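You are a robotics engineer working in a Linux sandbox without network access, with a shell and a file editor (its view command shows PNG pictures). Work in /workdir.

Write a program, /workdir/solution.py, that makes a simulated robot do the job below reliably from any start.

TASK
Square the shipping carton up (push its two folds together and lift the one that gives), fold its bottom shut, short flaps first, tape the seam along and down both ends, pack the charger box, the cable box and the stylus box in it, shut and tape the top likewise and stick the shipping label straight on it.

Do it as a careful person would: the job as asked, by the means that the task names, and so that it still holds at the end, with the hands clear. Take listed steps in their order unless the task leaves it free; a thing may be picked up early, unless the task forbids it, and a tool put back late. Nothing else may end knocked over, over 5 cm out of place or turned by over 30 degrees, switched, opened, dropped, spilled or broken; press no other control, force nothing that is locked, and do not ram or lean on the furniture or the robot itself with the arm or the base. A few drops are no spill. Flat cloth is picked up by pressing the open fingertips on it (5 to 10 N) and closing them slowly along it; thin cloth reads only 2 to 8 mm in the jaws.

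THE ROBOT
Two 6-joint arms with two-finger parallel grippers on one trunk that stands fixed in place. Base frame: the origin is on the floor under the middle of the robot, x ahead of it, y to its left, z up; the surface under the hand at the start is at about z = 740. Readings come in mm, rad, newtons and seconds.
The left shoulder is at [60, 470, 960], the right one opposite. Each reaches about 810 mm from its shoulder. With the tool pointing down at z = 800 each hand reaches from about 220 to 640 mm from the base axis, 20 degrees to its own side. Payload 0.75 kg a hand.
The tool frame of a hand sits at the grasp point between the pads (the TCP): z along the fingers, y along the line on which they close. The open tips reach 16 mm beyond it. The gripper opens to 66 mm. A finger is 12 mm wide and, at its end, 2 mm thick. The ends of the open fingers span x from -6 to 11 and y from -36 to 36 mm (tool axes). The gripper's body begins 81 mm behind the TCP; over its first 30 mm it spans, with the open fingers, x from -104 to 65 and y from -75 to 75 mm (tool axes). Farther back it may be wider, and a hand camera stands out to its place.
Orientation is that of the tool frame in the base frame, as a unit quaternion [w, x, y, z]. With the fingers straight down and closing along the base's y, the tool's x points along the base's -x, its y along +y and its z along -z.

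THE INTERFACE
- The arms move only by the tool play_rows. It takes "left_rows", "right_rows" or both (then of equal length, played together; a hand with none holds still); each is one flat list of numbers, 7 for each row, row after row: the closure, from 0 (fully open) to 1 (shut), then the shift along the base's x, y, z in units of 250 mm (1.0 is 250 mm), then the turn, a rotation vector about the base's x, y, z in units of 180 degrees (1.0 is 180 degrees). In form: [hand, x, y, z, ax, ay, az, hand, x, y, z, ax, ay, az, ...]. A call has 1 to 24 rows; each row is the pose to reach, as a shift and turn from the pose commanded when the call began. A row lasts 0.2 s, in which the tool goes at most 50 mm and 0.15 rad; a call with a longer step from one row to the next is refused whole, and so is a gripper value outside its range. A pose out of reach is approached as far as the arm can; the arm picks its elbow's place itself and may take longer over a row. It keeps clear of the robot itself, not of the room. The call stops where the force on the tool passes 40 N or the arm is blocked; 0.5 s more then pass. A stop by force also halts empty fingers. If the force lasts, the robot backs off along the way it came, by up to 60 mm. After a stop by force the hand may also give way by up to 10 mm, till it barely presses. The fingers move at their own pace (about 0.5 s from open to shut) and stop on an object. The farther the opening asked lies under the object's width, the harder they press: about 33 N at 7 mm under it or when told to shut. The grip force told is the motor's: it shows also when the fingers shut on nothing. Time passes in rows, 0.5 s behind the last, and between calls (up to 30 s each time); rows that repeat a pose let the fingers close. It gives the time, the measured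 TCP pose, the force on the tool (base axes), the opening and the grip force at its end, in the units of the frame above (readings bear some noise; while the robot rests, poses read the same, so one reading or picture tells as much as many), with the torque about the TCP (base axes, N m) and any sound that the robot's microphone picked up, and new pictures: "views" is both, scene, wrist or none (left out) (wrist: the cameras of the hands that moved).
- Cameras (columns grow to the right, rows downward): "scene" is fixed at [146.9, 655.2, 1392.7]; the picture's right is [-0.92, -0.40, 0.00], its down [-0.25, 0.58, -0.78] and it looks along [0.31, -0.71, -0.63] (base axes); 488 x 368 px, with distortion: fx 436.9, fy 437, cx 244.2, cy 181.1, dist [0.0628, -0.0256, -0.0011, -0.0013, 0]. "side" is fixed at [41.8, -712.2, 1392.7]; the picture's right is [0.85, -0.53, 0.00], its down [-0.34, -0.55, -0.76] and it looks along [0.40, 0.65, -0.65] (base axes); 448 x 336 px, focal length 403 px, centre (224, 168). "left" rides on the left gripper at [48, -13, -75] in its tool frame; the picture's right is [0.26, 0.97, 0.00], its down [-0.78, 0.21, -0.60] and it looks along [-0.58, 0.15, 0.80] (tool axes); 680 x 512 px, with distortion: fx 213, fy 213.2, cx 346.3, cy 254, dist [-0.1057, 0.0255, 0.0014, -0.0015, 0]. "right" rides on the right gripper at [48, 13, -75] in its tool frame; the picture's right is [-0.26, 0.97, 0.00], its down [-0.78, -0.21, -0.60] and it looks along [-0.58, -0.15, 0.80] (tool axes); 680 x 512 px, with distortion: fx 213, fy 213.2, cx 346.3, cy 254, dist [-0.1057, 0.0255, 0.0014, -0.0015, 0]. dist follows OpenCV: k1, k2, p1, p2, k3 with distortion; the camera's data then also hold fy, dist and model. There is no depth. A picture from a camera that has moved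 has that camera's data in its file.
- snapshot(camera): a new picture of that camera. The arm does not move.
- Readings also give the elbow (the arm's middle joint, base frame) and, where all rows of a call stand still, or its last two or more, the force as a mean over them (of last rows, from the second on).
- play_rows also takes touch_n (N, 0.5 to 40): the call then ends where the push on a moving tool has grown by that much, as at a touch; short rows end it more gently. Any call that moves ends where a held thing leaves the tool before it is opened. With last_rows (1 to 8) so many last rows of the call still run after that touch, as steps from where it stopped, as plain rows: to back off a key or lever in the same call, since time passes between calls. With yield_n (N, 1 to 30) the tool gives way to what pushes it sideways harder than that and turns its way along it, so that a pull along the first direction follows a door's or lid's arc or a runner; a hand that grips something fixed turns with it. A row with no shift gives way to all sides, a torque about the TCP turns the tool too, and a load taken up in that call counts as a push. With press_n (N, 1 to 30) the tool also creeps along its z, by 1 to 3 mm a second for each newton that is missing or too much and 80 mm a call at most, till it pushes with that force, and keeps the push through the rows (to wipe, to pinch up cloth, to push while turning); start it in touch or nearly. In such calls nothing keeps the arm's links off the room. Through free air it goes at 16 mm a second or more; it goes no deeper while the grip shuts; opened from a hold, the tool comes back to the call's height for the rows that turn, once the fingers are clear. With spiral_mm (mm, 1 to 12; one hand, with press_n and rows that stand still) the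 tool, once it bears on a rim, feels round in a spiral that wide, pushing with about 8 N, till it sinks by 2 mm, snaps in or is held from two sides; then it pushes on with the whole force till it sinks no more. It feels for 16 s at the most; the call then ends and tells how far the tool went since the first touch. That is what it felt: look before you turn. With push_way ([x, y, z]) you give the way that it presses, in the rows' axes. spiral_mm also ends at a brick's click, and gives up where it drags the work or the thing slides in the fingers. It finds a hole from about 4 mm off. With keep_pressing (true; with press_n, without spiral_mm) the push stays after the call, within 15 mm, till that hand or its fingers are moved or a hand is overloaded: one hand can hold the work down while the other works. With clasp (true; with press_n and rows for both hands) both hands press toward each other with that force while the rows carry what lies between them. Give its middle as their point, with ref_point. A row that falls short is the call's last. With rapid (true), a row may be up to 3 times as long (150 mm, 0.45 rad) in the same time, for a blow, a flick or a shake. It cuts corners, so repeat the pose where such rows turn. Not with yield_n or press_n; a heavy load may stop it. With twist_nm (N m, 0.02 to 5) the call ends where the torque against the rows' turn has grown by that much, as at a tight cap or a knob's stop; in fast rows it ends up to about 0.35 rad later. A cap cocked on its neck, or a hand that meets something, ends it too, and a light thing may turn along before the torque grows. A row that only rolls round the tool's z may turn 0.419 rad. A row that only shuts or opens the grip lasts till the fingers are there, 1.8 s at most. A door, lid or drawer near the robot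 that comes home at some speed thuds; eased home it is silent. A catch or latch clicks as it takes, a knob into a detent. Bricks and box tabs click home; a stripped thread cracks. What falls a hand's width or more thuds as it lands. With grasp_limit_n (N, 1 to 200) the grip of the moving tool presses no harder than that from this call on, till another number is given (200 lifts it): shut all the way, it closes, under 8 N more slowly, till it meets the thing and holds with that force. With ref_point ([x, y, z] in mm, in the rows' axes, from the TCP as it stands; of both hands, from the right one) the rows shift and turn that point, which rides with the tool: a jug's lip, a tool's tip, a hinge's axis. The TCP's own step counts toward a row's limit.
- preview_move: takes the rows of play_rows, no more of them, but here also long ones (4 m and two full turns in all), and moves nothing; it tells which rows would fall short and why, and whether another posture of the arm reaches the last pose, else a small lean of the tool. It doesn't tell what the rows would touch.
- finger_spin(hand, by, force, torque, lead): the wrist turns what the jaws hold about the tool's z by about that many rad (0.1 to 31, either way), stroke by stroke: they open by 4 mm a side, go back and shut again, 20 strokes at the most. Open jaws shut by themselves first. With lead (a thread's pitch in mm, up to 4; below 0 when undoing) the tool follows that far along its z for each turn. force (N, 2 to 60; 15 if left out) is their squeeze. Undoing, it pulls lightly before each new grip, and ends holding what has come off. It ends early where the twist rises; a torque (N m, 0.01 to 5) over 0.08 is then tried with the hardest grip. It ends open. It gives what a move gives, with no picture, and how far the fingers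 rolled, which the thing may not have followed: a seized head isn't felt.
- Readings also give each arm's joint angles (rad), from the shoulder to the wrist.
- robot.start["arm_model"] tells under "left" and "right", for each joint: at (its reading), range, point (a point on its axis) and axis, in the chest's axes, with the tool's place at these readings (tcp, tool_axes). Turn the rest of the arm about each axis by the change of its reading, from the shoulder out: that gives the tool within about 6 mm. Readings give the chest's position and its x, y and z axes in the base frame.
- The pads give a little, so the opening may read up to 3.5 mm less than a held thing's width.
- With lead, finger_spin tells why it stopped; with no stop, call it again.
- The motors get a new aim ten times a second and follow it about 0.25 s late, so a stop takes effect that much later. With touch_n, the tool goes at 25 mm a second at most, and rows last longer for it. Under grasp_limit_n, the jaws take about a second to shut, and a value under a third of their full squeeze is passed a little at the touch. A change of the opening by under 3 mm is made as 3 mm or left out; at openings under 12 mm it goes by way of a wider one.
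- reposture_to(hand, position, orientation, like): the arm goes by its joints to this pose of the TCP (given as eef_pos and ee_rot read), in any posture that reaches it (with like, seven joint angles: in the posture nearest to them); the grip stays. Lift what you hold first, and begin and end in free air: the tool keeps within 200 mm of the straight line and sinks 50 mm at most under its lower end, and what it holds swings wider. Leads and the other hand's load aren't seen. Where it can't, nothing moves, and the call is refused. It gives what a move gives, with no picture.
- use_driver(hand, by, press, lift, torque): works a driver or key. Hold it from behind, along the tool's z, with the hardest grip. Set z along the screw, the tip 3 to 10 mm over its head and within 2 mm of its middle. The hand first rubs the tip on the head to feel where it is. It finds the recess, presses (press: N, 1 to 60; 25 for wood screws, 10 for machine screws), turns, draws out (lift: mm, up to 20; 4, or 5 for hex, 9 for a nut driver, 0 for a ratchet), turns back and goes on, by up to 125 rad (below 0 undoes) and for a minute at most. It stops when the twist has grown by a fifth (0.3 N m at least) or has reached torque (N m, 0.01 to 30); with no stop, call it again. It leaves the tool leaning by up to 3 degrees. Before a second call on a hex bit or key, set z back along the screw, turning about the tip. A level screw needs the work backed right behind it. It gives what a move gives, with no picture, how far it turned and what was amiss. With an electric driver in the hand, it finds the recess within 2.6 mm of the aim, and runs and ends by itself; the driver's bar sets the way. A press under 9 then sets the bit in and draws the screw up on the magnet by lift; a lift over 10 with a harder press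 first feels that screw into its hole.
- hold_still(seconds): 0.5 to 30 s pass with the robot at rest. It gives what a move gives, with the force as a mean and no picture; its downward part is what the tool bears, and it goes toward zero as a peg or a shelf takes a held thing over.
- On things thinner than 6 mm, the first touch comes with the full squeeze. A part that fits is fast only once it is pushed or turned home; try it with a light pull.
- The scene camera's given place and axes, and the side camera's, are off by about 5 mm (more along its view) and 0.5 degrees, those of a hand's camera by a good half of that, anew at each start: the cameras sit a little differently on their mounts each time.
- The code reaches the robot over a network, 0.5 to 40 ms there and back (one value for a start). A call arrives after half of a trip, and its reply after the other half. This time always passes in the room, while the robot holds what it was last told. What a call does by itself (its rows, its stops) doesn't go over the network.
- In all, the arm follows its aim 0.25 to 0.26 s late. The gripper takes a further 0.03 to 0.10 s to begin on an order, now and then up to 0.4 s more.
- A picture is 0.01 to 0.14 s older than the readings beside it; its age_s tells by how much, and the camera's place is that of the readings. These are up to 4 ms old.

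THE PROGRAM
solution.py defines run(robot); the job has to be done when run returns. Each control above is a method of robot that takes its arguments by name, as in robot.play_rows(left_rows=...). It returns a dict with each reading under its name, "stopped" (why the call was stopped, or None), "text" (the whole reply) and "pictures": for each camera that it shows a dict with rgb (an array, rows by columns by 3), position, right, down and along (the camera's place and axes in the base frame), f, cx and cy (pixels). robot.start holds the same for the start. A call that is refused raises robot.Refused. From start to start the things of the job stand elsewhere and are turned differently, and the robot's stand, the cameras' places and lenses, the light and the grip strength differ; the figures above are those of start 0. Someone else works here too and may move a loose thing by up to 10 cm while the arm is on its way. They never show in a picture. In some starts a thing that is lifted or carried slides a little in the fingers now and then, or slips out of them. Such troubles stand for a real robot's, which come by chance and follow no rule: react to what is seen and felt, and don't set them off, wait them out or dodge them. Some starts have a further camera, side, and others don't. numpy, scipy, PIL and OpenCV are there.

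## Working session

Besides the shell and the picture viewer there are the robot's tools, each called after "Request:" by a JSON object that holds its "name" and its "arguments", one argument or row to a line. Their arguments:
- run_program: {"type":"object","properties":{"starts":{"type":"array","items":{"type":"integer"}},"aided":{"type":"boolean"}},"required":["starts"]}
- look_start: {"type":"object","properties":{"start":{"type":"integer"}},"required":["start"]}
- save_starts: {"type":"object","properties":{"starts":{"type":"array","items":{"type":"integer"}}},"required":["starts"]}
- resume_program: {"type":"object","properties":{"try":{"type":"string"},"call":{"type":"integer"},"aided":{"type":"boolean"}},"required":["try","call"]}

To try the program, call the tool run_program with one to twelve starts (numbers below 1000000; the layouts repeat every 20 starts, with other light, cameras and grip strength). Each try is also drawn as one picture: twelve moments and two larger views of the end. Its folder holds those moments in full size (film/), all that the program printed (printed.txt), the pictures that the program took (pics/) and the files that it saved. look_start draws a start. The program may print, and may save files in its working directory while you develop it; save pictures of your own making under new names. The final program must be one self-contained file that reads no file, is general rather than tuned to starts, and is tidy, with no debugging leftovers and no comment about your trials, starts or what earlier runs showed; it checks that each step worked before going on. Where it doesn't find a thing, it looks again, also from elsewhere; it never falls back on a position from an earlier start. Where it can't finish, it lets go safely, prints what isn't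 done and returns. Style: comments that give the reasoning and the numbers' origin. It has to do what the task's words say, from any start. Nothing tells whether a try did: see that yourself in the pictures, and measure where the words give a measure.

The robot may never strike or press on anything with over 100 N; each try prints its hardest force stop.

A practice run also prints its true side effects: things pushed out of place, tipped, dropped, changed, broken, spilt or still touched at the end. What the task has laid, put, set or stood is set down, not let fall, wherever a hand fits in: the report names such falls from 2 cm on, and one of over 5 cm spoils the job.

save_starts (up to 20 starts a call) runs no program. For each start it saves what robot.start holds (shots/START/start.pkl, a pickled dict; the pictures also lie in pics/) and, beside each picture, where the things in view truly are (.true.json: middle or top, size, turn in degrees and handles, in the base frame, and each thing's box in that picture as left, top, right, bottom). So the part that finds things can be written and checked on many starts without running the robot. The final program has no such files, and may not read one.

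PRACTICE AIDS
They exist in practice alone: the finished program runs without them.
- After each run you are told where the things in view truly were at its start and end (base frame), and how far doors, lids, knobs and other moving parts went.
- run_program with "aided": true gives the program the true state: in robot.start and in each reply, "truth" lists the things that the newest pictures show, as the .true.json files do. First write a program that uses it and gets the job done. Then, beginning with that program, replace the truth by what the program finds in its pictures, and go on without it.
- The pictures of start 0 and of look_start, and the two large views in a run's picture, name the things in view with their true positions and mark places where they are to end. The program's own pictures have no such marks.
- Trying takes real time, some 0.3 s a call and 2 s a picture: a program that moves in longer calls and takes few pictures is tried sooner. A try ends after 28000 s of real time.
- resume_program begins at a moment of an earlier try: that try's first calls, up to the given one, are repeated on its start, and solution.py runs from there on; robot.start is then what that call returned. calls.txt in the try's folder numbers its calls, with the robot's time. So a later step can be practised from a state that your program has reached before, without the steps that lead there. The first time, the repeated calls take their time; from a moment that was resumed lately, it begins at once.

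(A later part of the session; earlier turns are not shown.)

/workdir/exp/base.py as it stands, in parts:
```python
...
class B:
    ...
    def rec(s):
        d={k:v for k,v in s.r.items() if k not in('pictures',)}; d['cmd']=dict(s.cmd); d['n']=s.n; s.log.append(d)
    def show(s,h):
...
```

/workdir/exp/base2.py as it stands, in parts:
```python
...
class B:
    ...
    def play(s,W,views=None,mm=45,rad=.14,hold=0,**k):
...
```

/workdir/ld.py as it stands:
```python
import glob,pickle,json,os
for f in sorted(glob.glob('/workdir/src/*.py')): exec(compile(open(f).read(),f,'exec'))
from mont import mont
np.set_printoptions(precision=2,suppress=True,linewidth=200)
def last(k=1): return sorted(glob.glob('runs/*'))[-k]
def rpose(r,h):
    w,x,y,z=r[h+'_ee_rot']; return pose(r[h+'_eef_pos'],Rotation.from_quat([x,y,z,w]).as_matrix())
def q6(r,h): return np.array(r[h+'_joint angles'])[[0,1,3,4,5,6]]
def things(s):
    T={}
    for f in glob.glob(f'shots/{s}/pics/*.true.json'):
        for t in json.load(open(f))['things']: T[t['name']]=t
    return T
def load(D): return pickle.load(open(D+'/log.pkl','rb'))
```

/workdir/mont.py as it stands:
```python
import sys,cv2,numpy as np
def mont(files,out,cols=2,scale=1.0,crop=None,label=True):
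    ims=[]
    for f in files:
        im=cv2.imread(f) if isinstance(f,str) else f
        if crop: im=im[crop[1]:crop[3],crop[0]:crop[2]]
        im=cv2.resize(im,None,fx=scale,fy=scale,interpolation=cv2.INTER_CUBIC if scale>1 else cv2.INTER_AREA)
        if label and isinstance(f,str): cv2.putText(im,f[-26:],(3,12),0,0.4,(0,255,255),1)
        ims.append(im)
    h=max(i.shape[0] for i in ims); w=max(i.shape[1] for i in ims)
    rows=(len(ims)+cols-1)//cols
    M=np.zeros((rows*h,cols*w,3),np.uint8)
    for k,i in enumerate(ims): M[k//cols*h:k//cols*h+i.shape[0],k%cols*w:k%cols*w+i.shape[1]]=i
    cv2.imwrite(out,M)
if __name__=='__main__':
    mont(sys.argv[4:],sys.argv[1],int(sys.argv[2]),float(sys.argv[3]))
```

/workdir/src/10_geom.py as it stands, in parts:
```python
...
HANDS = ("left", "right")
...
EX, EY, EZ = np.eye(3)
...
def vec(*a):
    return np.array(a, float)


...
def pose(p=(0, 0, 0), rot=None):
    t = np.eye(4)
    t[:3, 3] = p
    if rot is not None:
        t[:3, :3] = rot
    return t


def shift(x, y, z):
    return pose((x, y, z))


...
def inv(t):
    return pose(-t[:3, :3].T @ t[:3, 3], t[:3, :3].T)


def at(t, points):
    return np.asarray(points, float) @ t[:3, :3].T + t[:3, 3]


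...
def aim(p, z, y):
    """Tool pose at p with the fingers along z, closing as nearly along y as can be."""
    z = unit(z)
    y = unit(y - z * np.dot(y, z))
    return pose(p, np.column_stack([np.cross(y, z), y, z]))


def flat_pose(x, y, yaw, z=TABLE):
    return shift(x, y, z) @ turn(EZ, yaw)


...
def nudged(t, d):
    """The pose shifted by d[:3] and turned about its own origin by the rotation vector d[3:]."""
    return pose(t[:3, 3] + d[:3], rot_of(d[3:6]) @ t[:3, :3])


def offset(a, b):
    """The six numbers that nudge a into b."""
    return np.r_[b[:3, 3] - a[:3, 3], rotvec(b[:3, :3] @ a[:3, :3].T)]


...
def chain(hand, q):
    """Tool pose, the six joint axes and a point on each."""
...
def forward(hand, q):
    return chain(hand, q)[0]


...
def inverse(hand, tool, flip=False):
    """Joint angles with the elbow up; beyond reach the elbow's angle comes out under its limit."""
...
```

View /workdir/v/a.png

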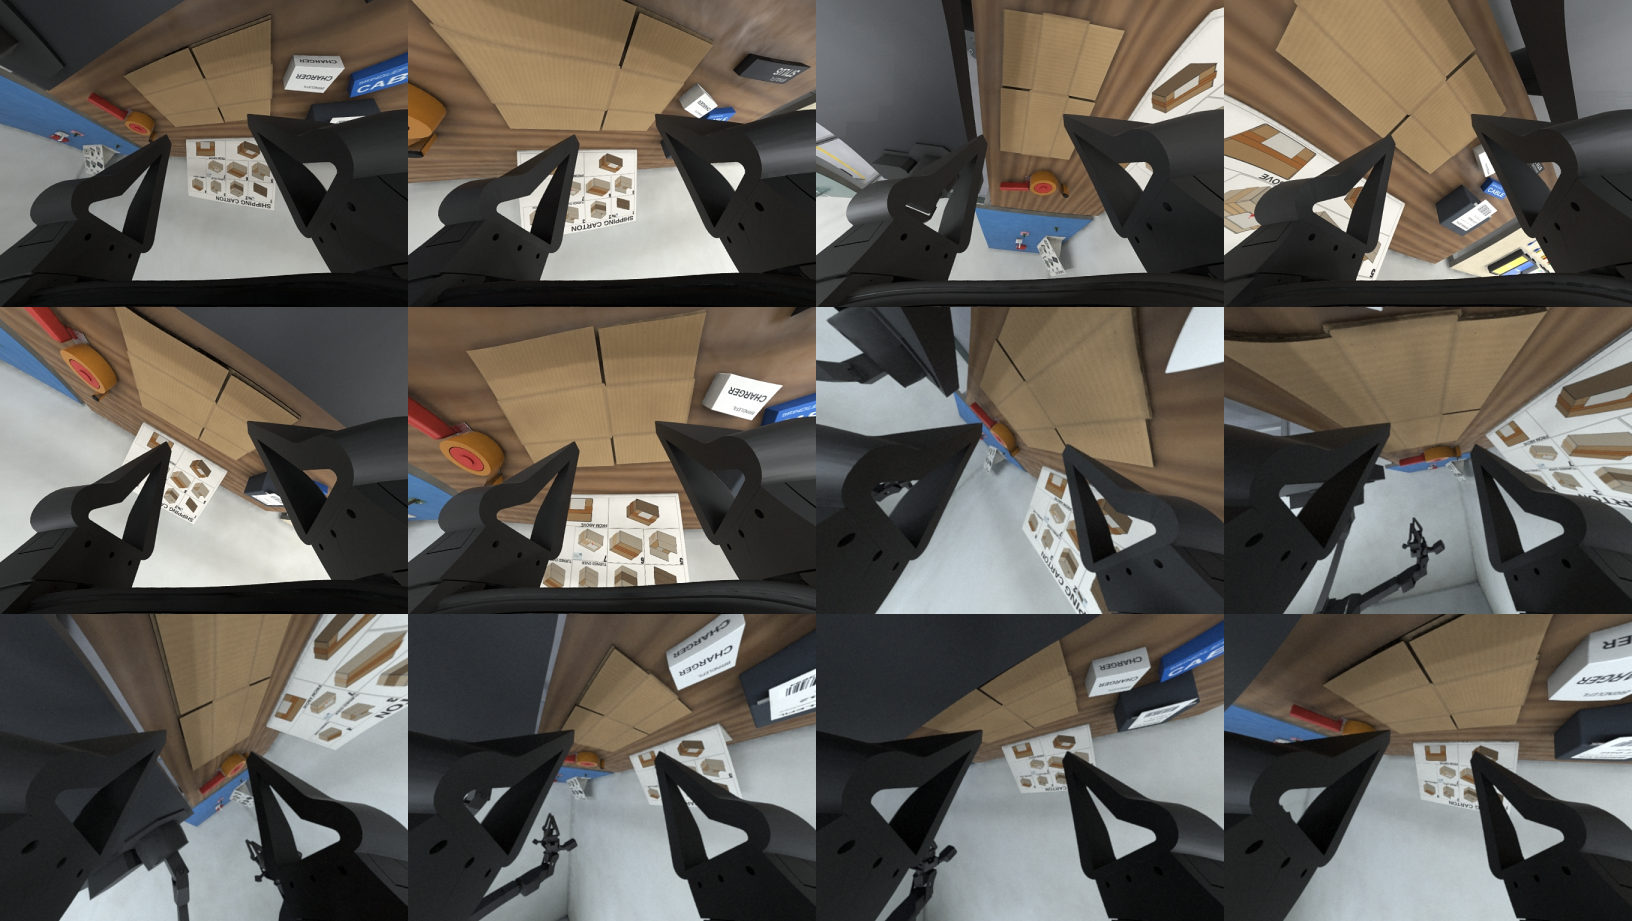

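```bash
cd /workdir; cat > src/30_view.py <<'E'


# ------------------------------------------------------------------- pictures

class View:
    """A picture with its camera's lens and pose (x right, y down, z along)."""

    def __init__(self, picture):
        self.rgb = np.asarray(picture["rgb"], np.float32)
        self.log = np.log(cv2.GaussianBlur(self.rgb, (0, 0), 0.8) + 6)
        self.focal = vec(picture["f"], picture.get("fy", picture["f"]))
        self.centre = vec(picture["cx"], picture["cy"])
        self.dist = np.asarray(picture.get("dist", np.zeros(5)), float)
        u, _, v = np.linalg.svd(np.column_stack([picture["right"], picture["down"], picture["along"]]))
        self.camera = pose(picture["position"], u @ v)
        self.free = np.ones(self.rgb.shape[:2], np.uint8)

    def project(self, points, camera=None):
        """Pixels of points; far off the picture for those behind the lens or outside its field."""
        camera = self.camera if camera is None else camera
        c = (points - camera[:3, 3]) @ camera[:3, :3]
        depth = np.maximum(c[..., 2], 1.0)
        x, y = c[..., 0] / depth, c[..., 1] / depth
        r2 = x * x + y * y
        k1, k2, p1, p2 = self.dist[:4]
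        scale = 1 + k1 * r2 + k2 * r2 * r2
        pixels = np.stack([x * scale + 2 * p1 * x * y + p2 * (r2 + 2 * x * x),
                           y * scale + p1 * (r2 + 2 * y * y) + 2 * p2 * x * y], -1) * self.focal + self.centre
        pixels[(c[..., 2] <= 1) | (r2 > (6 if k2 > 0 else 1))] = -1000
        return pixels

    def rays(self, pixels):
        """Directions in the base frame that the pixels look along."""
        lens = np.array([[self.focal[0], 0, self.centre[0]], [0, self.focal[1], self.centre[1]], [0, 0, 1]])
        plain = cv2.undistortPointsIter(np.asarray(pixels, float).reshape(-1, 1, 2), lens, self.dist, None, None,
                                        (cv2.TERM_CRITERIA_COUNT, 30, 0))[:, 0]
        return np.c_[plain, np.ones(len(plain))] @ self.camera[:3, :3].T

    def on_plane(self, pixels, height):
        rays = self.rays(pixels)
        eye = self.camera[:3, 3]
        return eye + rays * ((height - eye[2]) / np.minimum(rays[:, 2], -1e-3))[:, None]

    def sample(self, image, pixels, border=0):
        flat = np.asarray(pixels, np.float32).reshape(-1, 2)
        padded = np.r_[flat, np.zeros((-len(flat) % 1024, 2), np.float32)].reshape(-1, 1024, 2)
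        out = cv2.remap(image, padded, None, cv2.INTER_LINEAR, borderValue=border)
        return out.reshape((-1,) + image.shape[2:])[:len(flat)].reshape(pixels.shape[:-1] + image.shape[2:])

    def sees(self, pixels):
        return self.sample(self.free * 255, pixels) == 255
E
cat > cal1.py <<'E'
from ld import *
import sys
def flat_edges(d):
    # segments with the card on their left seen from above
    s,s2,xb,xl,yr,yl,yc,zb,zl=d
    zy=lambda y: zb-1-(zb-1-zl)*(y-35)/150
    E=[((xb,yr+s,zb),(xb,yc-s,zb)),((-xb,yc-s,zb),(-xb,yr+s,zb)),
       ((xl,yc+s2,zy(yc)),(xl,yl-s2,zy(yl))),((-xl,yl-s2,zy(yl)),(-xl,yc+s2,zy(yc))),
       ((53,yr+s,zb),(xb,yr+s,zb)),((-xb,yr+s,zb),(-53,yr+s,zb)),((-48,yr,zb),(48,yr,zb)),
       ((xl,yl-s2,zl),(53,yl-s2,zl)),((-53,yl-s2,zl),(-xl,yl-s2,zl)),((48,yl,zl),(-48,yl,zl)),
       ((xb,yc-s,zb),(53,yc-s,zb)),((-53,yc-s,zb),(-xb,yc-s,zb)),((53,yc+s2,zy(yc)),(xl,yc+s2,zy(yc))),((-xl,yc+s2,zy(yc)),(-53,yc+s2,zy(yc)))]
    return np.array(E,float)
D0=vec(3,3,127,123,-185,185,35,12.5,7)
def pts(E,n=14):
    t=np.linspace(.06,.94,n)[None,:,None]; P=(E[:,:1]*(1-t)+E[:,1:]*t).reshape(-1,3)
    T=np.repeat(E[:,1]-E[:,0],n,0); T/=np.linalg.norm(T,axis=1)[:,None]; return P,T
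def search(v,cam,P,T,reach):
    u=v.project(P,cam); t=v.project(P+T,cam)-u; t/=np.linalg.norm(t,axis=1)[:,None]+1e-9
    n=np.c_[-t[:,1],t[:,0]]   # outward
    s=np.arange(-reach-2,reach+2.01,.5)
    g=u[:,None,None]+n[:,None,None]*s[None,:,None,None]+t[:,None,None]*np.array([-1.5,0,1.5])[None,None,:,None]
    pr=v.sample(v.log[...,1].copy(),g).mean(2); ok=v.sees(g[:,:,1]).all(1)
    d=(pr[:,:-4]-pr[:,4:])[:,2:-2]; s=s[4:-4]
    k=np.argmax(np.minimum(d,.35+.2*d)*np.exp(-.5*(s/reach)**2),1); i=np.arange(len(k)); k=np.clip(k,1,len(s)-2)
    a,b,c=d[i,k-1],d[i,k],d[i,k+1]; off=s[k]+.5*np.clip((a-c)/(2*(a-2*b+c)-1e-9),-.5,.5)
    return u+n*off[:,None],n,ok&(b>.05)
def fitcam(v,F,d):
    P,T=pts(flat_edges(d)); P=at(F,P); T=T@F[:3,:3].T
    G=cv2.GaussianBlur(v.log[...,1],(0,0),2.5); gx=cv2.Sobel(G,cv2.CV_32F,1,0)/8*v.free; gy=cv2.Sobel(G,cv2.CV_32F,0,1)/8*v.free; gg=np.dstack([gx,gy]).astype(np.float32)
    best=(-9,None)
    P0,T0=P[:140:2],T[:140:2]
    for w in np.stack(np.meshgrid(*[np.radians(np.arange(-6,6.1,1.5))]*3),-1).reshape(-1,3):
        cam=nudged(v.camera,np.r_[0,0,0,w]); u=v.project(P0,cam); t=v.project(P0+T0,cam)-u; t/=np.linalg.norm(t,axis=1)[:,None]+1e-9
        sc=np.clip((v.sample(gg,u)*np.c_[t[:,1],-t[:,0]]).sum(1),0,.03).sum()
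        if sc>best[0]: best=sc,w
    x=np.r_[0,0,0,best[1]]
    for reach in(12,10,7,5,3,2.5):
        q,n,ok=search(v,nudged(v.camera,x),P,T,reach)
        if reach>5: ok[140:]=False
        f=lambda x: np.r_[((v.project(P[ok],nudged(v.camera,x))-q[ok])*n[ok]).sum(1),x[:3]/30]
        R=optimize.least_squares(f,x,loss='soft_l1',f_scale=reach/6,x_scale=[1,1,1,.005,.005,.005]); x=R.x
    return x,np.median(abs(R.fun)),ok,q,n,np.sqrt(np.diag(np.linalg.inv(R.jac.T@R.jac)))
if __name__=='__main__':
  out=[]
  for D,c,yaw in(('runs/006_start4',(375,-250),0),('runs/006_start0',(371.9,-185),-2.3)):
    L=load(D); F=flat_pose(*c,yaw)
    for h in HANDS:
        Rs=[r for r in L if h in r['pictures']]
        dark=np.percentile([r['pictures'][h]['rgb'].max(2) for r in Rs],90,axis=0)<75
        free=~ndimage.binary_dilation(ndimage.binary_closing(dark,iterations=3),iterations=4)
        for r in Rs:
            v=View(r['pictures'][h]); v.free=free.astype(np.uint8)
            x,e,ok,q,n,sd=fitcam(v,F,D0)
            out.append(dict(D=D,h=h,F=F,q=q6(r,h),cmd=r['cmd'][h],tool=rpose(r,h),cam=v.camera,x=x,e=e,ok=ok,px=q,nrm=n,sd=sd,pic=r['pictures'][h]))
            if len(out)%4==0: print(D[-2:],h[0],np.round(q6(r,h),1),np.round(x[:3]),np.round(np.degrees(x[3:]),1),round(e,2),ok.sum())
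  pickle.dump(out,open('cal1.pkl','wb'))
E
time python3 cal1.py
```

```text
t4 l [ 1.2  0.7  1.3 -0.1  0.6 -0.1] [ 2. -1. -4.] [ 1.2 -1.3 -1.5] 0.25 161
t4 l [ 0.9  0.7  1.4  0.9  0.4 -1.7] [ 0. -5. -4.] [ 0.7 -0.8 -2.4] 0.24 151
t4 l [ 0.9  0.8  1.1  0.9  0.6 -1. ] [-0. -2. -4.] [ 0.8 -1.  -2. ] 0.25 140
t4 l [ 1.5  0.5  1.5 -0.9  0.6 -2.7] [ 2. -2. -3.] [ 1.1 -1.5 -0.8] 0.26 137
t4 l [ 1.4  0.7  1.3 -0.6  0.7  1.8] [ 4. -1. -3.] [ 1.3 -1.5 -1. ] 0.18 172
t4 l [1.1 0.6 1.4 0.1 0.5 1.2] [ 1. -1. -5.] [ 1.6 -0.9 -1.5] 0.22 152
t4 l [ 1.5  0.8  1.1 -0.8  0.9  1.2] [ 5. -0. -2.] [ 1.1 -1.7 -0.6] 0.25 174
t4 r [ 0.8 -0.3  2.7 -1.1  0.4 -0.3] [-6.  0.  1.] [1.1 0.4 1.2] 0.17 129
t4 r [0.4 0.2 1.6 0.3 1.5 1. ] [-1.  0.  3.] [ 1.6 -0.9  1. ] 0.15 166
t4 r [ 0.7  0.4  1.6 -0.   1.3  1.9] [-1.  2.  4.] [2.  0.3 1. ] 0.25 126
t4 r [ 0.6  0.4  1.4  0.1  1.5 -0.5] [-2.  1.  1.] [ 2.  -0.6  1.1] 0.16 132
t4 r [ 0.9  0.2  2.  -0.4  0.9  1.1] [-3.  2.  3.] [1.2 0.5 1.1] 0.24 123
t4 r [0.4 0.1 1.7 0.2 1.4 1.2] [-1. -1.  3.] [ 1.7 -0.8  1.2] 0.1 149
t4 r [ 0.3 -0.2  2.2  0.2  1.1 -0.1] [-2. -0.  1.] [ 1.2 -1.5  0.7] 0.14 153
t0 l [ 1.2  0.7  0.9 -0.3  1.1 -0.2] [-4.  1.  4.] [-4.   3.1  0.2] 0.24 124
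t0 l [1.  0.6 1.2 0.1 0.9 1. ] [ 1.  1. 10.] [-4.3  1.7  2. ] 0.22 160
t0 l [ 0.8  0.5  1.8  1.6  0.7 -0.8] [11.  3.  4.] [-1.2  0.9  4.7] 0.4 167
t0 l [1.  0.5 1.5 0.4 0.7 1.9] [7. 8. 7.] [-4.5  1.4  2.9] 0.46 120
t0 l [ 1.3  0.8  1.  -0.3  1.1  2. ] [-2.  2.  8.] [-3.6  3.2  0.7] 0.14 154
t0 l [ 1.2  0.6  1.1 -0.2  0.9  0.8] [-3.  0.  7.] [-4.   2.7  0.9] 0.23 173
t0 l [ 1.4  0.2  1.9 -0.7  0.6  1.8] [-5.  1.  5.] [-3.1  3.5  1.4] 0.15 195
t0 r [0.1 0.1 2.2 0.8 1.1 1.9] [-10.  -1.  -6.] [-1.4 -1.1 -1.7] 0.15 120
t0 r [ 0.7  0.4  1.3 -0.   1.6  1.2] [-1. -0. -6.] [ 0.8 -2.  -1.1] 0.25 146
t0 r [ 0.9  0.1  1.8 -0.1  1.2  2. ] [-2. -1. -3.] [ 1.3 -1.4 -0.9] 0.29 124
t0 r [ 0.7  0.3  1.7 -0.   1.1  0.1] [-0.  4. -7.] [ 1.2 -2.2 -1. ] 0.21 133
t0 r [ 0.3  0.1  1.7  0.5  1.3 -0.1] [-0.  3. -7.] [-0.2 -1.8 -2.1] 0.15 164
t0 r [0.5 0.1 1.6 0.2 1.4 0.1] [-0.  4. -7.] [ 0.3 -2.1 -1.7] 0.19 170
t0 r [ 1.6  0.6  1.6 -0.7  1.7 -0.2] [-2.  5. -9.] [2.4 0.3 1.1] 0.23 172
real	0m13.585s
user	0m13.396s
sys	0m0.388s
```

```bash
cd /workdir; cat > cal2.py <<'E'
from cal1 import *
O=pickle.load(open('cal1.pkl','rb'))
def grav(h,q):
    T,ax,pt=chain(h,q); W=pt[3]; E=pt[2]; S=pt[0]
    ms=[(0.8,(S+E)/2,2),(0.8,(E+W)/2,3),(0.9,W+100*T[:3,2],6)]
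    return np.array([sum(np.cross(c-pt[j],-9.81*m*EZ)@ax[j] for m,c,k in ms if j<k) for j in range(6)])/1000
def mA(o,x): return forward(o['h'],o['q']+x[:6])@inv(forward(o['h'],o['q']))@o['tool']
def mB(o,x): return forward(o['h'],o['q']+x[:6]+np.r_[0,x[6:10],0]*o['g'][0:6])@inv(forward(o['h'],o['q']))@o['tool']
def mC(o,x):
    a=mA(o,x); return pose(o['tool'][:3,3]+x[6:9]*200,a[:3,:3])
def mD(o,x):
    a=mA(o,x); b=mA(o,x[6:12]); return pose(b[:3,3],a[:3,:3])
def mE(o,x): return nudged(mA(o,x),np.r_[x[6:9]*200,x[9:12]])
def mF(o,x): return nudged(mB(o,x),np.r_[x[10:13]*200,x[13:16]])
for o in O: o['g']=grav(o['h'],o['q']); o['mount']=inv(o['tool'])@o['cam']; o['true']=nudged(o['cam'],o['x'])
if __name__=='__main__':
 for D in('runs/006_start4','runs/006_start0'):
  for h in HANDS:
    S=[o for o in O if o['D']==D and o['h']==h and o['e']<.35 and o['sd'][:3].max()<1.5]
    print(D,h,len(S))
    for name,m,n in(('A',mA,6),('B',mB,10),('C',mC,9),('D',mD,12),('E',mE,12),('F',mF,16)):
        def f(x): 
            return np.concatenate([offset(m(o,x[6:])@nudged(o['mount'],x[:6]*[200,200,200,1,1,1]),o['true'])*[1,1,1,200,200,200] for o in S]+[x[:6]*100,x[6:]*10])
        R=optimize.least_squares(f,np.zeros(n+6),loss='soft_l1'); r=R.fun[:len(S)*6].reshape(-1,6)
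        print('  ',name,'rms',np.sqrt((r[:,:3]**2).mean()).round(1),np.degrees(np.sqrt((r[:,3:]**2).mean())/200).round(2),'mount',np.round(R.x[:3]*200,1),np.degrees(R.x[3:6]).round(1),np.degrees(R.x[6:]).round(1))
E
python3 cal2.py
```

```text
runs/006_start4 left 19
   A rms 0.7 0.13 mount [-0.3  0.2  4.7] [-0.  -0.1  0. ] [ 0.2  0.1 -0.4 -1.1  1.  -1.1]
   B rms 0.7 0.12 mount [-0.4  0.2  4.7] [-0.  -0.1  0. ] [ 0.2  0.6 -0.4 -1.1  1.  -1.1 -0.   0.   0.   0.1]
   C rms 1.5 0.11 mount [ 0.  -0.2  8.9] [-0.1 -0.1  0. ] [ 0.2 -0.1 -0.1 -1.   0.9 -1.1 -0.3  0.9  0.9]
   D rms 0.6 0.09 mount [-0.3  0.3  4.1] [-0.1 -0.1 -0. ] [ 0.4 -0.1 -0.1 -1.1  1.  -0.9  0.2  0.3 -0.5 -1.3  1.1  0.6]
   E rms 0.6 0.09 mount [-0.4 -0.   3.8] [-0.1 -0.2  0. ] [ 0.5 -0.1 -0.2 -1.4  1.  -1.1  1.1  0.1 -0.6 -0.1  0.4  0.4]
   F rms 0.6 0.09 mount [-0.4  0.   4.1] [-0.1 -0.2  0. ] [ 0.5  0.7 -1.  -1.4  1.  -1.1 -0.1  0.2  0.1 -0.   1.1  0.2 -0.1 -0.2  0.4  0.4]
runs/006_start4 right 17
   A rms 0.9 0.13 mount [ 0.1  0.7 -4. ] [ 0.3 -0.  -0.1] [ 0.1 -0.6  0.9  1.3 -1.8 -1.5]
   B rms 0.8 0.13 mount [-0.1  0.8 -3.7] [ 0.2 -0.  -0.1] [ 0.1 -1.   0.3  1.2 -1.7 -1.4  0.1  0.2  0.7 -0.1]
   C rms 1.4 0.11 mount [-0.5  2.7 -6.3] [ 0.2 -0.1 -0.1] [ 0.2 -0.  -0.   1.3 -1.3 -1.3 -0.5  0.3 -1.1]
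   D rms 0.7 0.08 mount [ 0.1  1.  -5.5] [ 0.3 -0.1 -0.1] [ 0.1 -0.  -0.   1.4 -1.4 -1.5  0.1 -0.   0.6  1.  -1.4  0.1]
   E rms 0.4 0.06 mount [ 0.1  1.  -2.6] [ 0.3 -0.1 -0.1] [-0.3 -0.3 -0.   1.1 -1.3 -1.7 -1.4 -0.1 -0.5  0.1  0.3  0.1]
   F rms 0.3 0.07 mount [ 0.1  1.  -2.8] [ 0.3 -0.1 -0.1] [-0.3 -0.4 -0.3  1.1 -1.4 -1.7  0.   0.1  0.  -0.2 -1.4 -0.1 -0.5  0.1  0.3  0.1]
runs/006_start0 left 13
   A rms 1.4 0.37 mount [-1.2  0.7 -0.3] [ 0.1 -0.1 -0.1] [-0.6 -1.2  1.4  4.  -2.5 -0. ]
   B rms 1.4 0.3 mount [-1.4  0.5 -1.3] [-0.1 -0.1 -0. ] [-0.6 -0.5 -1.7  3.9 -2.7  0.1 -0.1  0.9  0.5 -1.2]
   C rms 3.4 0.14 mount [  2.   -2.  -18.1] [ 0.  -0.   0.1] [-0.4 -0.3 -0.3  3.6 -2.1  0.5  1.5 -2.1 -2.4]
   D rms 1.1 0.09 mount [-1.2  0.1 -4.5] [-0.  -0.1  0. ] [-0.5 -0.3 -0.3  4.  -2.2  0.1 -0.5 -0.4  0.6  3.6 -2.1 -0.1]
   E rms 1.0 0.08 mount [-1.1 -0.2 -0.5] [-0.  -0.1  0. ] [-0.6 -0.7 -0.2  3.4 -2.1 -0.5 -1.3  1.5 -1.4 -0.2  0.9  0.6]
   F rms 1.0 0.08 mount [-1.1 -0.2 -0.4] [-0.  -0.1  0. ] [-0.7 -0.4 -0.5  3.4 -2.1 -0.5 -0.   0.1 -0.1 -0.3 -1.5  1.7 -1.5 -0.1  1.   0.6]
runs/006_start0 right 16
   A rms 1.6 0.31 mount [-3.8 -1.1  2.7] [ 0.2 -0.3  0.1] [ 0.7 -0.7  1.3 -0.2 -2.6  1.6]
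   B rms 1.6 0.27 mount [-3.8 -1.   3.3] [ 0.3 -0.2  0.1] [ 0.7 -1.5  1.3 -0.2 -2.6  1.7  0.1  0.   0.4 -0.1]
   C rms 2.0 0.11 mount [-5.  -1.4 -4.1] [ 0.1 -0.3  0. ] [-0.2  0.1  0.1 -0.3 -2.3  0.8 -0.9  1.2 -2.4]
   D rms 1.0 0.09 mount [-3.9 -1.5  0.7] [ 0.1 -0.3  0.1] [-0.2  0.1  0.1 -0.3 -2.4  0.8  1.   0.   0.8 -0.9 -2.1  0.2]
   E rms 0.5 0.1 mount [-3.4 -2.1  4.2] [ 0.1 -0.3  0.1] [-0.  -0.1  0.4 -0.5 -2.4  0.7 -2.2  0.4  0.   0.1  0.1 -0.4]
   F rms 0.5 0.1 mount [-3.4 -2.1  4.1] [ 0.1 -0.3  0.1] [ 0.  -0.3  0.4 -0.5 -2.3  0.7  0.  -0.  -0.2 -0.  -2.2  0.3 -0.2  0.1  0.2 -0.4]
```

```bash
cd /workdir
cat > exp/e4.py <<'E'
def jm(b,**k):
    W={}
    for h,T in k.items():
        c0=inverse(h,b.cmd[h]); q=inverse(h,T); print(h,np.round(q,2))
        W[h]=[forward(h,c0+(q-c0)*i/15) for i in range(1,16)]
    b.play(W,hold=1)
def snap(b,c):
    r=b.robot.snapshot(camera=c); b.n+=1; d=dict(b.r); d['pictures']=r['pictures']; d['n']=b.n; d['cmd']=dict(b.cmd); b.log.append(d)
def main(b):
    jm(b,left=aim((420,250,1150),(1,0,-.3),EY),right=aim((420,-300,1150),(1,0,-.3),EY))
    for g in(0,.35,.7,1):
        b.g={h:g for h in HANDS}; b.play({h:[b.cmd[h]] for h in HANDS},hold=4,views='wrist')
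    b.g={h:0 for h in HANDS}
    jm(b,left=aim((300,90,1050),(0,-1,-.5),EX),right=aim((300,-90,1040),-EZ,EY))
    snap(b,'left')
    jm(b,right=aim((300,-90,1040),-EZ,-EX)); snap(b,'left')
    b.g['right']=1; b.play({'right':[b.cmd['right']]},hold=4); snap(b,'left'); b.g['right']=0
    jm(b,left=aim((300,250,1050),(-.3,0,-1),EY),right=aim((300,-300,1050),(-.3,0,-1),EY)); snap(b,'left'); snap(b,'right')
    jm(b,left=aim((260,250,950),(-.4,0,-1),EY),right=aim((260,-300,950),(-.4,0,-1),EY)); snap(b,'left'); snap(b,'right')
E
cat src/10_geom.py exp/base2.py exp/e4.py > solution.py
```

```text
(no output)
```

Request:
{"name": "run_program", "arguments": {
  "starts": [18]
}}

```text
start 18: the program ran to its end; ended at 33 s after 19 calls; force stops 0; side effects: none; picture: runs/007_start18/film.png
truly, at the start (base frame, mm): shipping carton middle [475.0, -175.0, 742.0], turned -90.0 degrees; charger box middle [477.0, -3.0, 758.0], turned -59.0 degrees; shipping carton inside top [430.0, -175.0, 818.0], turned -90.0 degrees; cable box middle [455.0, 112.0, 752.0], turned 122.0 degrees; stylus box middle [370.0, 75.0, 751.0], turned -88.0 degrees; shipping label middle [585.0, 95.0, 815.0], turned -90.0 degrees; shipping carton back wall middle [475.0, -325.0, 751.0], turned to 178.0 degrees (shut 90.0, open 0.0); shipping carton back bottom flap middle [386.0, -325.0, 751.0], turned to 0.0 degrees (shut 90.0, open 0.0); shipping carton back top flap middle [564.0, -325.0, 751.0], turned to 0.0 degrees (shut 90.0, open 0.0); shipping carton front bottom flap middle [386.0, -175.0, 742.0], turned to 0.0 degrees (shut 90.0, open 0.0); shipping carton left wall middle [475.0, -140.0, 748.0], turned to 2.0 degrees (shut 90.0, open 0.0); shipping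 carton left bottom flap middle [390.0, -140.0, 748.0], turned to 0.0 degrees (shut 90.0, open 0.0); shipping carton front top flap middle [564.0, -175.0, 742.0], turned to 0.0 degrees (shut 90.0, open 0.0); shipping carton left top flap middle [560.0, -140.0, 748.0], turned to 0.0 degrees (shut 90.0, open 0.0); red tape gun middle [499.0, -586.0, 769.0], turned 10.0 degrees; leaflet middle [824.0, -250.0, 873.0], turned -90.0 degrees
truly, at the end (base frame, mm): shipping carton middle [475.0, -175.0, 742.0], turned -90.0 degrees; charger box middle [477.0, -3.0, 758.0], turned -59.0 degrees; shipping carton inside top [430.0, -175.0, 818.0], turned -90.0 degrees; cable box middle [455.0, 112.0, 752.0], turned 122.0 degrees; stylus box middle [370.0, 75.0, 751.0], turned -88.0 degrees; shipping label middle [585.0, 95.0, 815.0], turned -90.0 degrees; shipping carton back bottom flap middle [386.0, -325.0, 751.0], turned to 0.0 degrees (shut 90.0, open 0.0); shipping carton front bottom flap middle [386.0, -175.0, 742.0], turned to 0.0 degrees (shut 90.0, open 0.0); shipping carton left bottom flap middle [390.0, -140.0, 748.0], turned to 0.0 degrees (shut 90.0, open 0.0); shipping carton back wall middle [475.0, -325.0, 751.0], turned to 178.0 degrees (shut 90.0, open 0.0); shipping carton left wall middle [475.0, -140.0, 748.0], turned to 2.0 degrees (shut 90.0, open 0.0); shipping carton back top flap middle [564.0, -325.0, 751.0], turned to 0.0 degrees (shut 90.0, open 0.0); shipping carton front top flap middle [564.0, -175.0, 742.0], turned to 0.0 degrees (shut 90.0, open 0.0); shipping carton left top flap middle [560.0, -140.0, 748.0], turned to 0.0 degrees (shut 90.0, open 0.0); red tape gun middle [499.0, -586.0, 769.0], turned 10.0 degrees; label feeder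 middle [611.0, 95.0, 777.0], turned -90.0 degrees
truly, parts that move: shipping carton back wall turns from 90 (shut) to 0 (open) degrees: 178 at the start, 178 to 178 on the way, 178 at the end; shipping carton back bottom flap turns from 90 (shut) to 0 (open) degrees: 0 at the start, 0 to 0 on the way, 0 at the end; shipping carton back top flap turns from 90 (shut) to 0 (open) degrees: 0 at the start, 0 to 0 on the way, 0 at the end; shipping carton front bottom flap turns from 90 (shut) to 0 (open) degrees: 0 at the start, 0 to 0 on the way, 0 at the end; shipping carton left wall turns from 90 (shut) to 0 (open) degrees: 2 at the start, 2 to 2 on the way, 2 at the end; shipping carton left bottom flap turns from 90 (shut) to 0 (open) degrees: 0 at the start, 0 to 0 on the way, 0 at the end; shipping carton front top flap turns from 90 (shut) to 0 (open) degrees: 0 at the start, 0 to 0 on the way, 0 at the end; shipping carton left top flap turns from 90 (shut) to 0 (open) degrees: 0 at the start, 0 to 0 on the way, 0 at the end
```

```bash
cd /workdir; python3 -c "
from ld import *
L=load(last())
P=[r['pictures'][h]['rgb'][:,:,::-1] for r in L for h in r['pictures']]
print(len(P))
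mont([cv2.convertScaleAbs(p,alpha=1.7) for p in [P[1],P[7],P[8],P[9],P[10],P[12]]],'v/a.png',3,0.95)
"
```

```text
15
```

View /workdir/v/a.png

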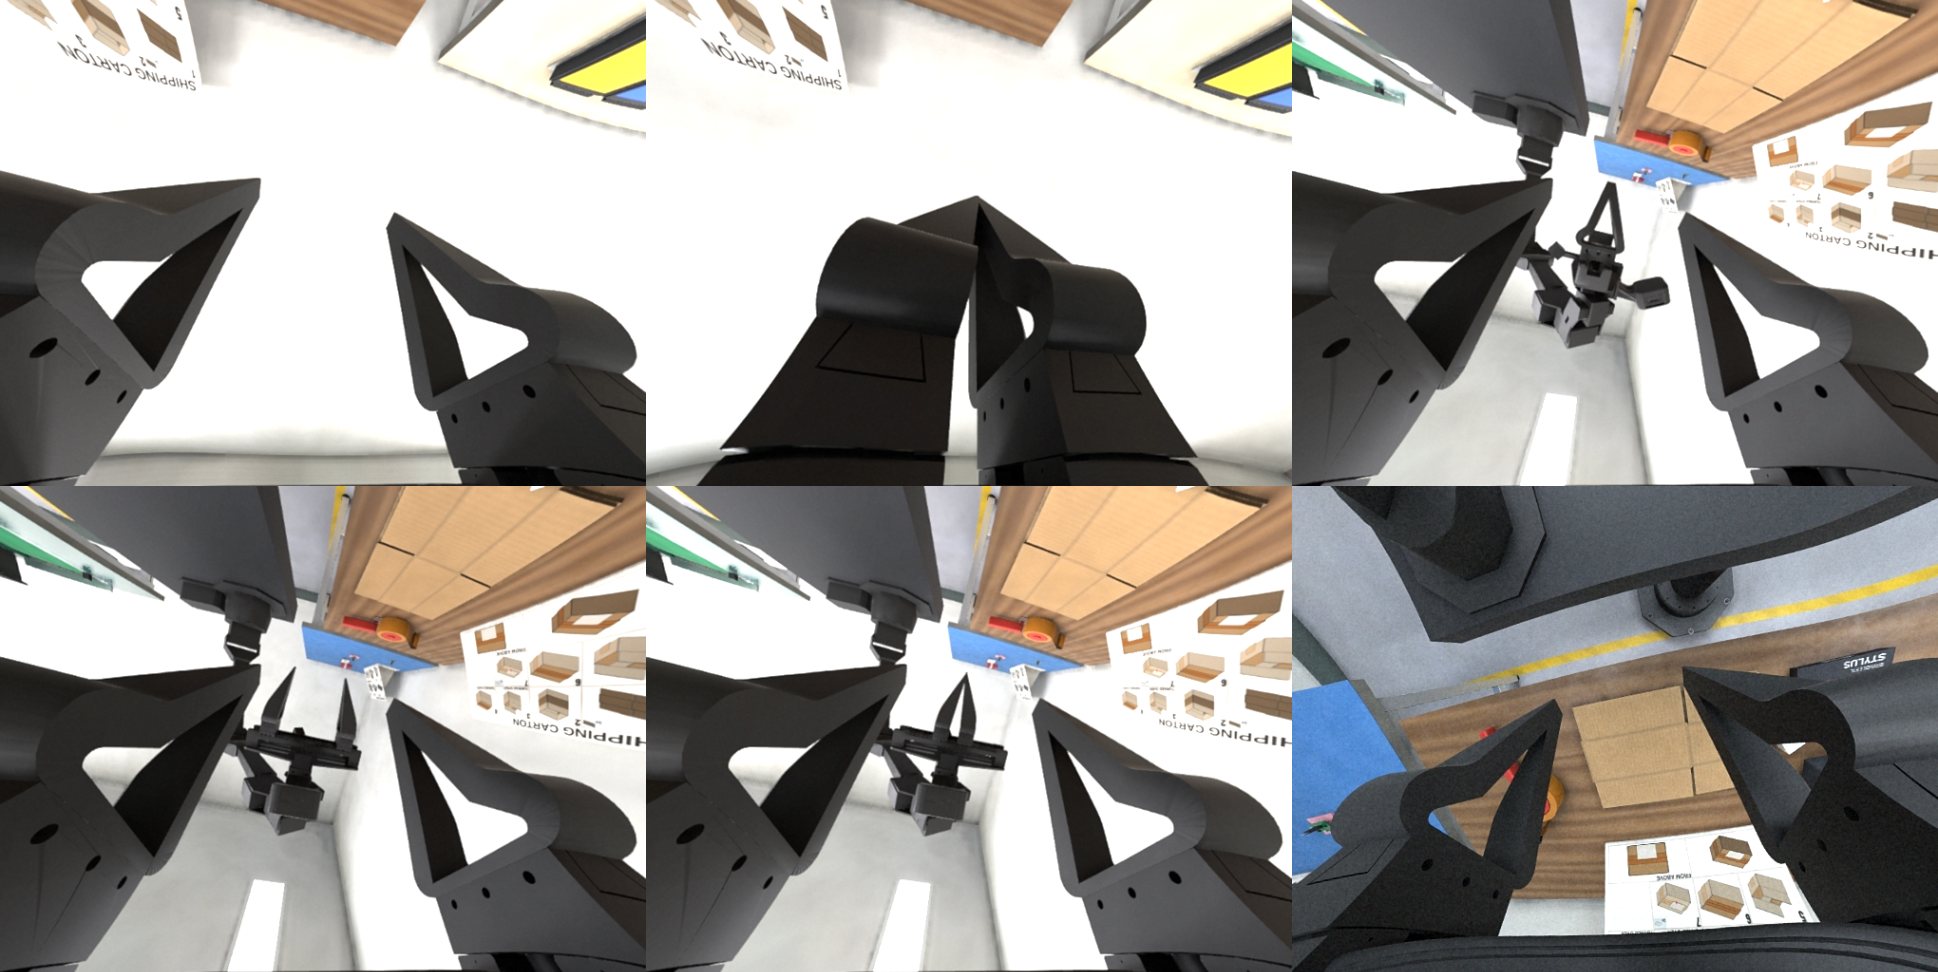

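```bash
cd /workdir; cat >> ld.py <<'E'
def plane(v,T,u0,u1,v0,v1,s=2,grid=20,gain=1.0):
    "picture of the plane z=0 of frame T; columns = T's x, rows = T's y"
    X,Y=np.meshgrid(np.arange(u0,u1,1/s),np.arange(v0,v1,1/s)); P=at(T,np.dstack([X,Y,0*X]))
    im=np.clip(v.sample(v.rgb,v.project(P))*gain,0,255).astype(np.uint8)[:,:,::-1].copy()
    if grid:
        for x in range(-1000,1000,grid):
            if u0<x<u1: im[::3,int((x-u0)*s)]=(0,255,255); cv2.putText(im,str(x),(int((x-u0)*s)+1,10),0,.33,(0,0,255),1)
            if v0<x<v1: im[int((x-v0)*s),::3]=(0,255,255); cv2.putText(im,str(x),(0,int((x-v0)*s)-1),0,.33,(0,0,255),1)
    return im
E
python3 -c "
from ld import *
L=[r for r in load(last()) if r['pictures']]
XZ=lambda y: pose((0,y,0),np.column_stack([EX,EZ,-EY])); YZ=lambda x: pose((x,0,0),np.column_stack([EY,EZ,EX]))
ims=[]
r=L[0]; v=View(r['pictures']['right']); print([x['right_opening'] for x in L[:4]]); ims.append(plane(v,rpose(r,'right')@XZ(-33),-50,50,-90,30,4,10,2.5))
r=L[4]; v=View(r['pictures']['left']); ims.append(plane(v,rpose(r,'right')@XZ(0),-130,100,-200,40,2,20,2))
r=L[5]; v=View(r['pictures']['left']); ims.append(plane(v,rpose(r,'right')@YZ(0),-110,110,-200,40,2,20,2))
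for r in (L[8],L[10]):
  v=View(r['pictures']['right']); ims.append(plane(v,shift(0,0,833),60,260,-650,-410,2,20,2))
mont(ims,'v/a.png',3,1)
"
```

```text
[65.9, 42.9, 20.0, 0.0]
```

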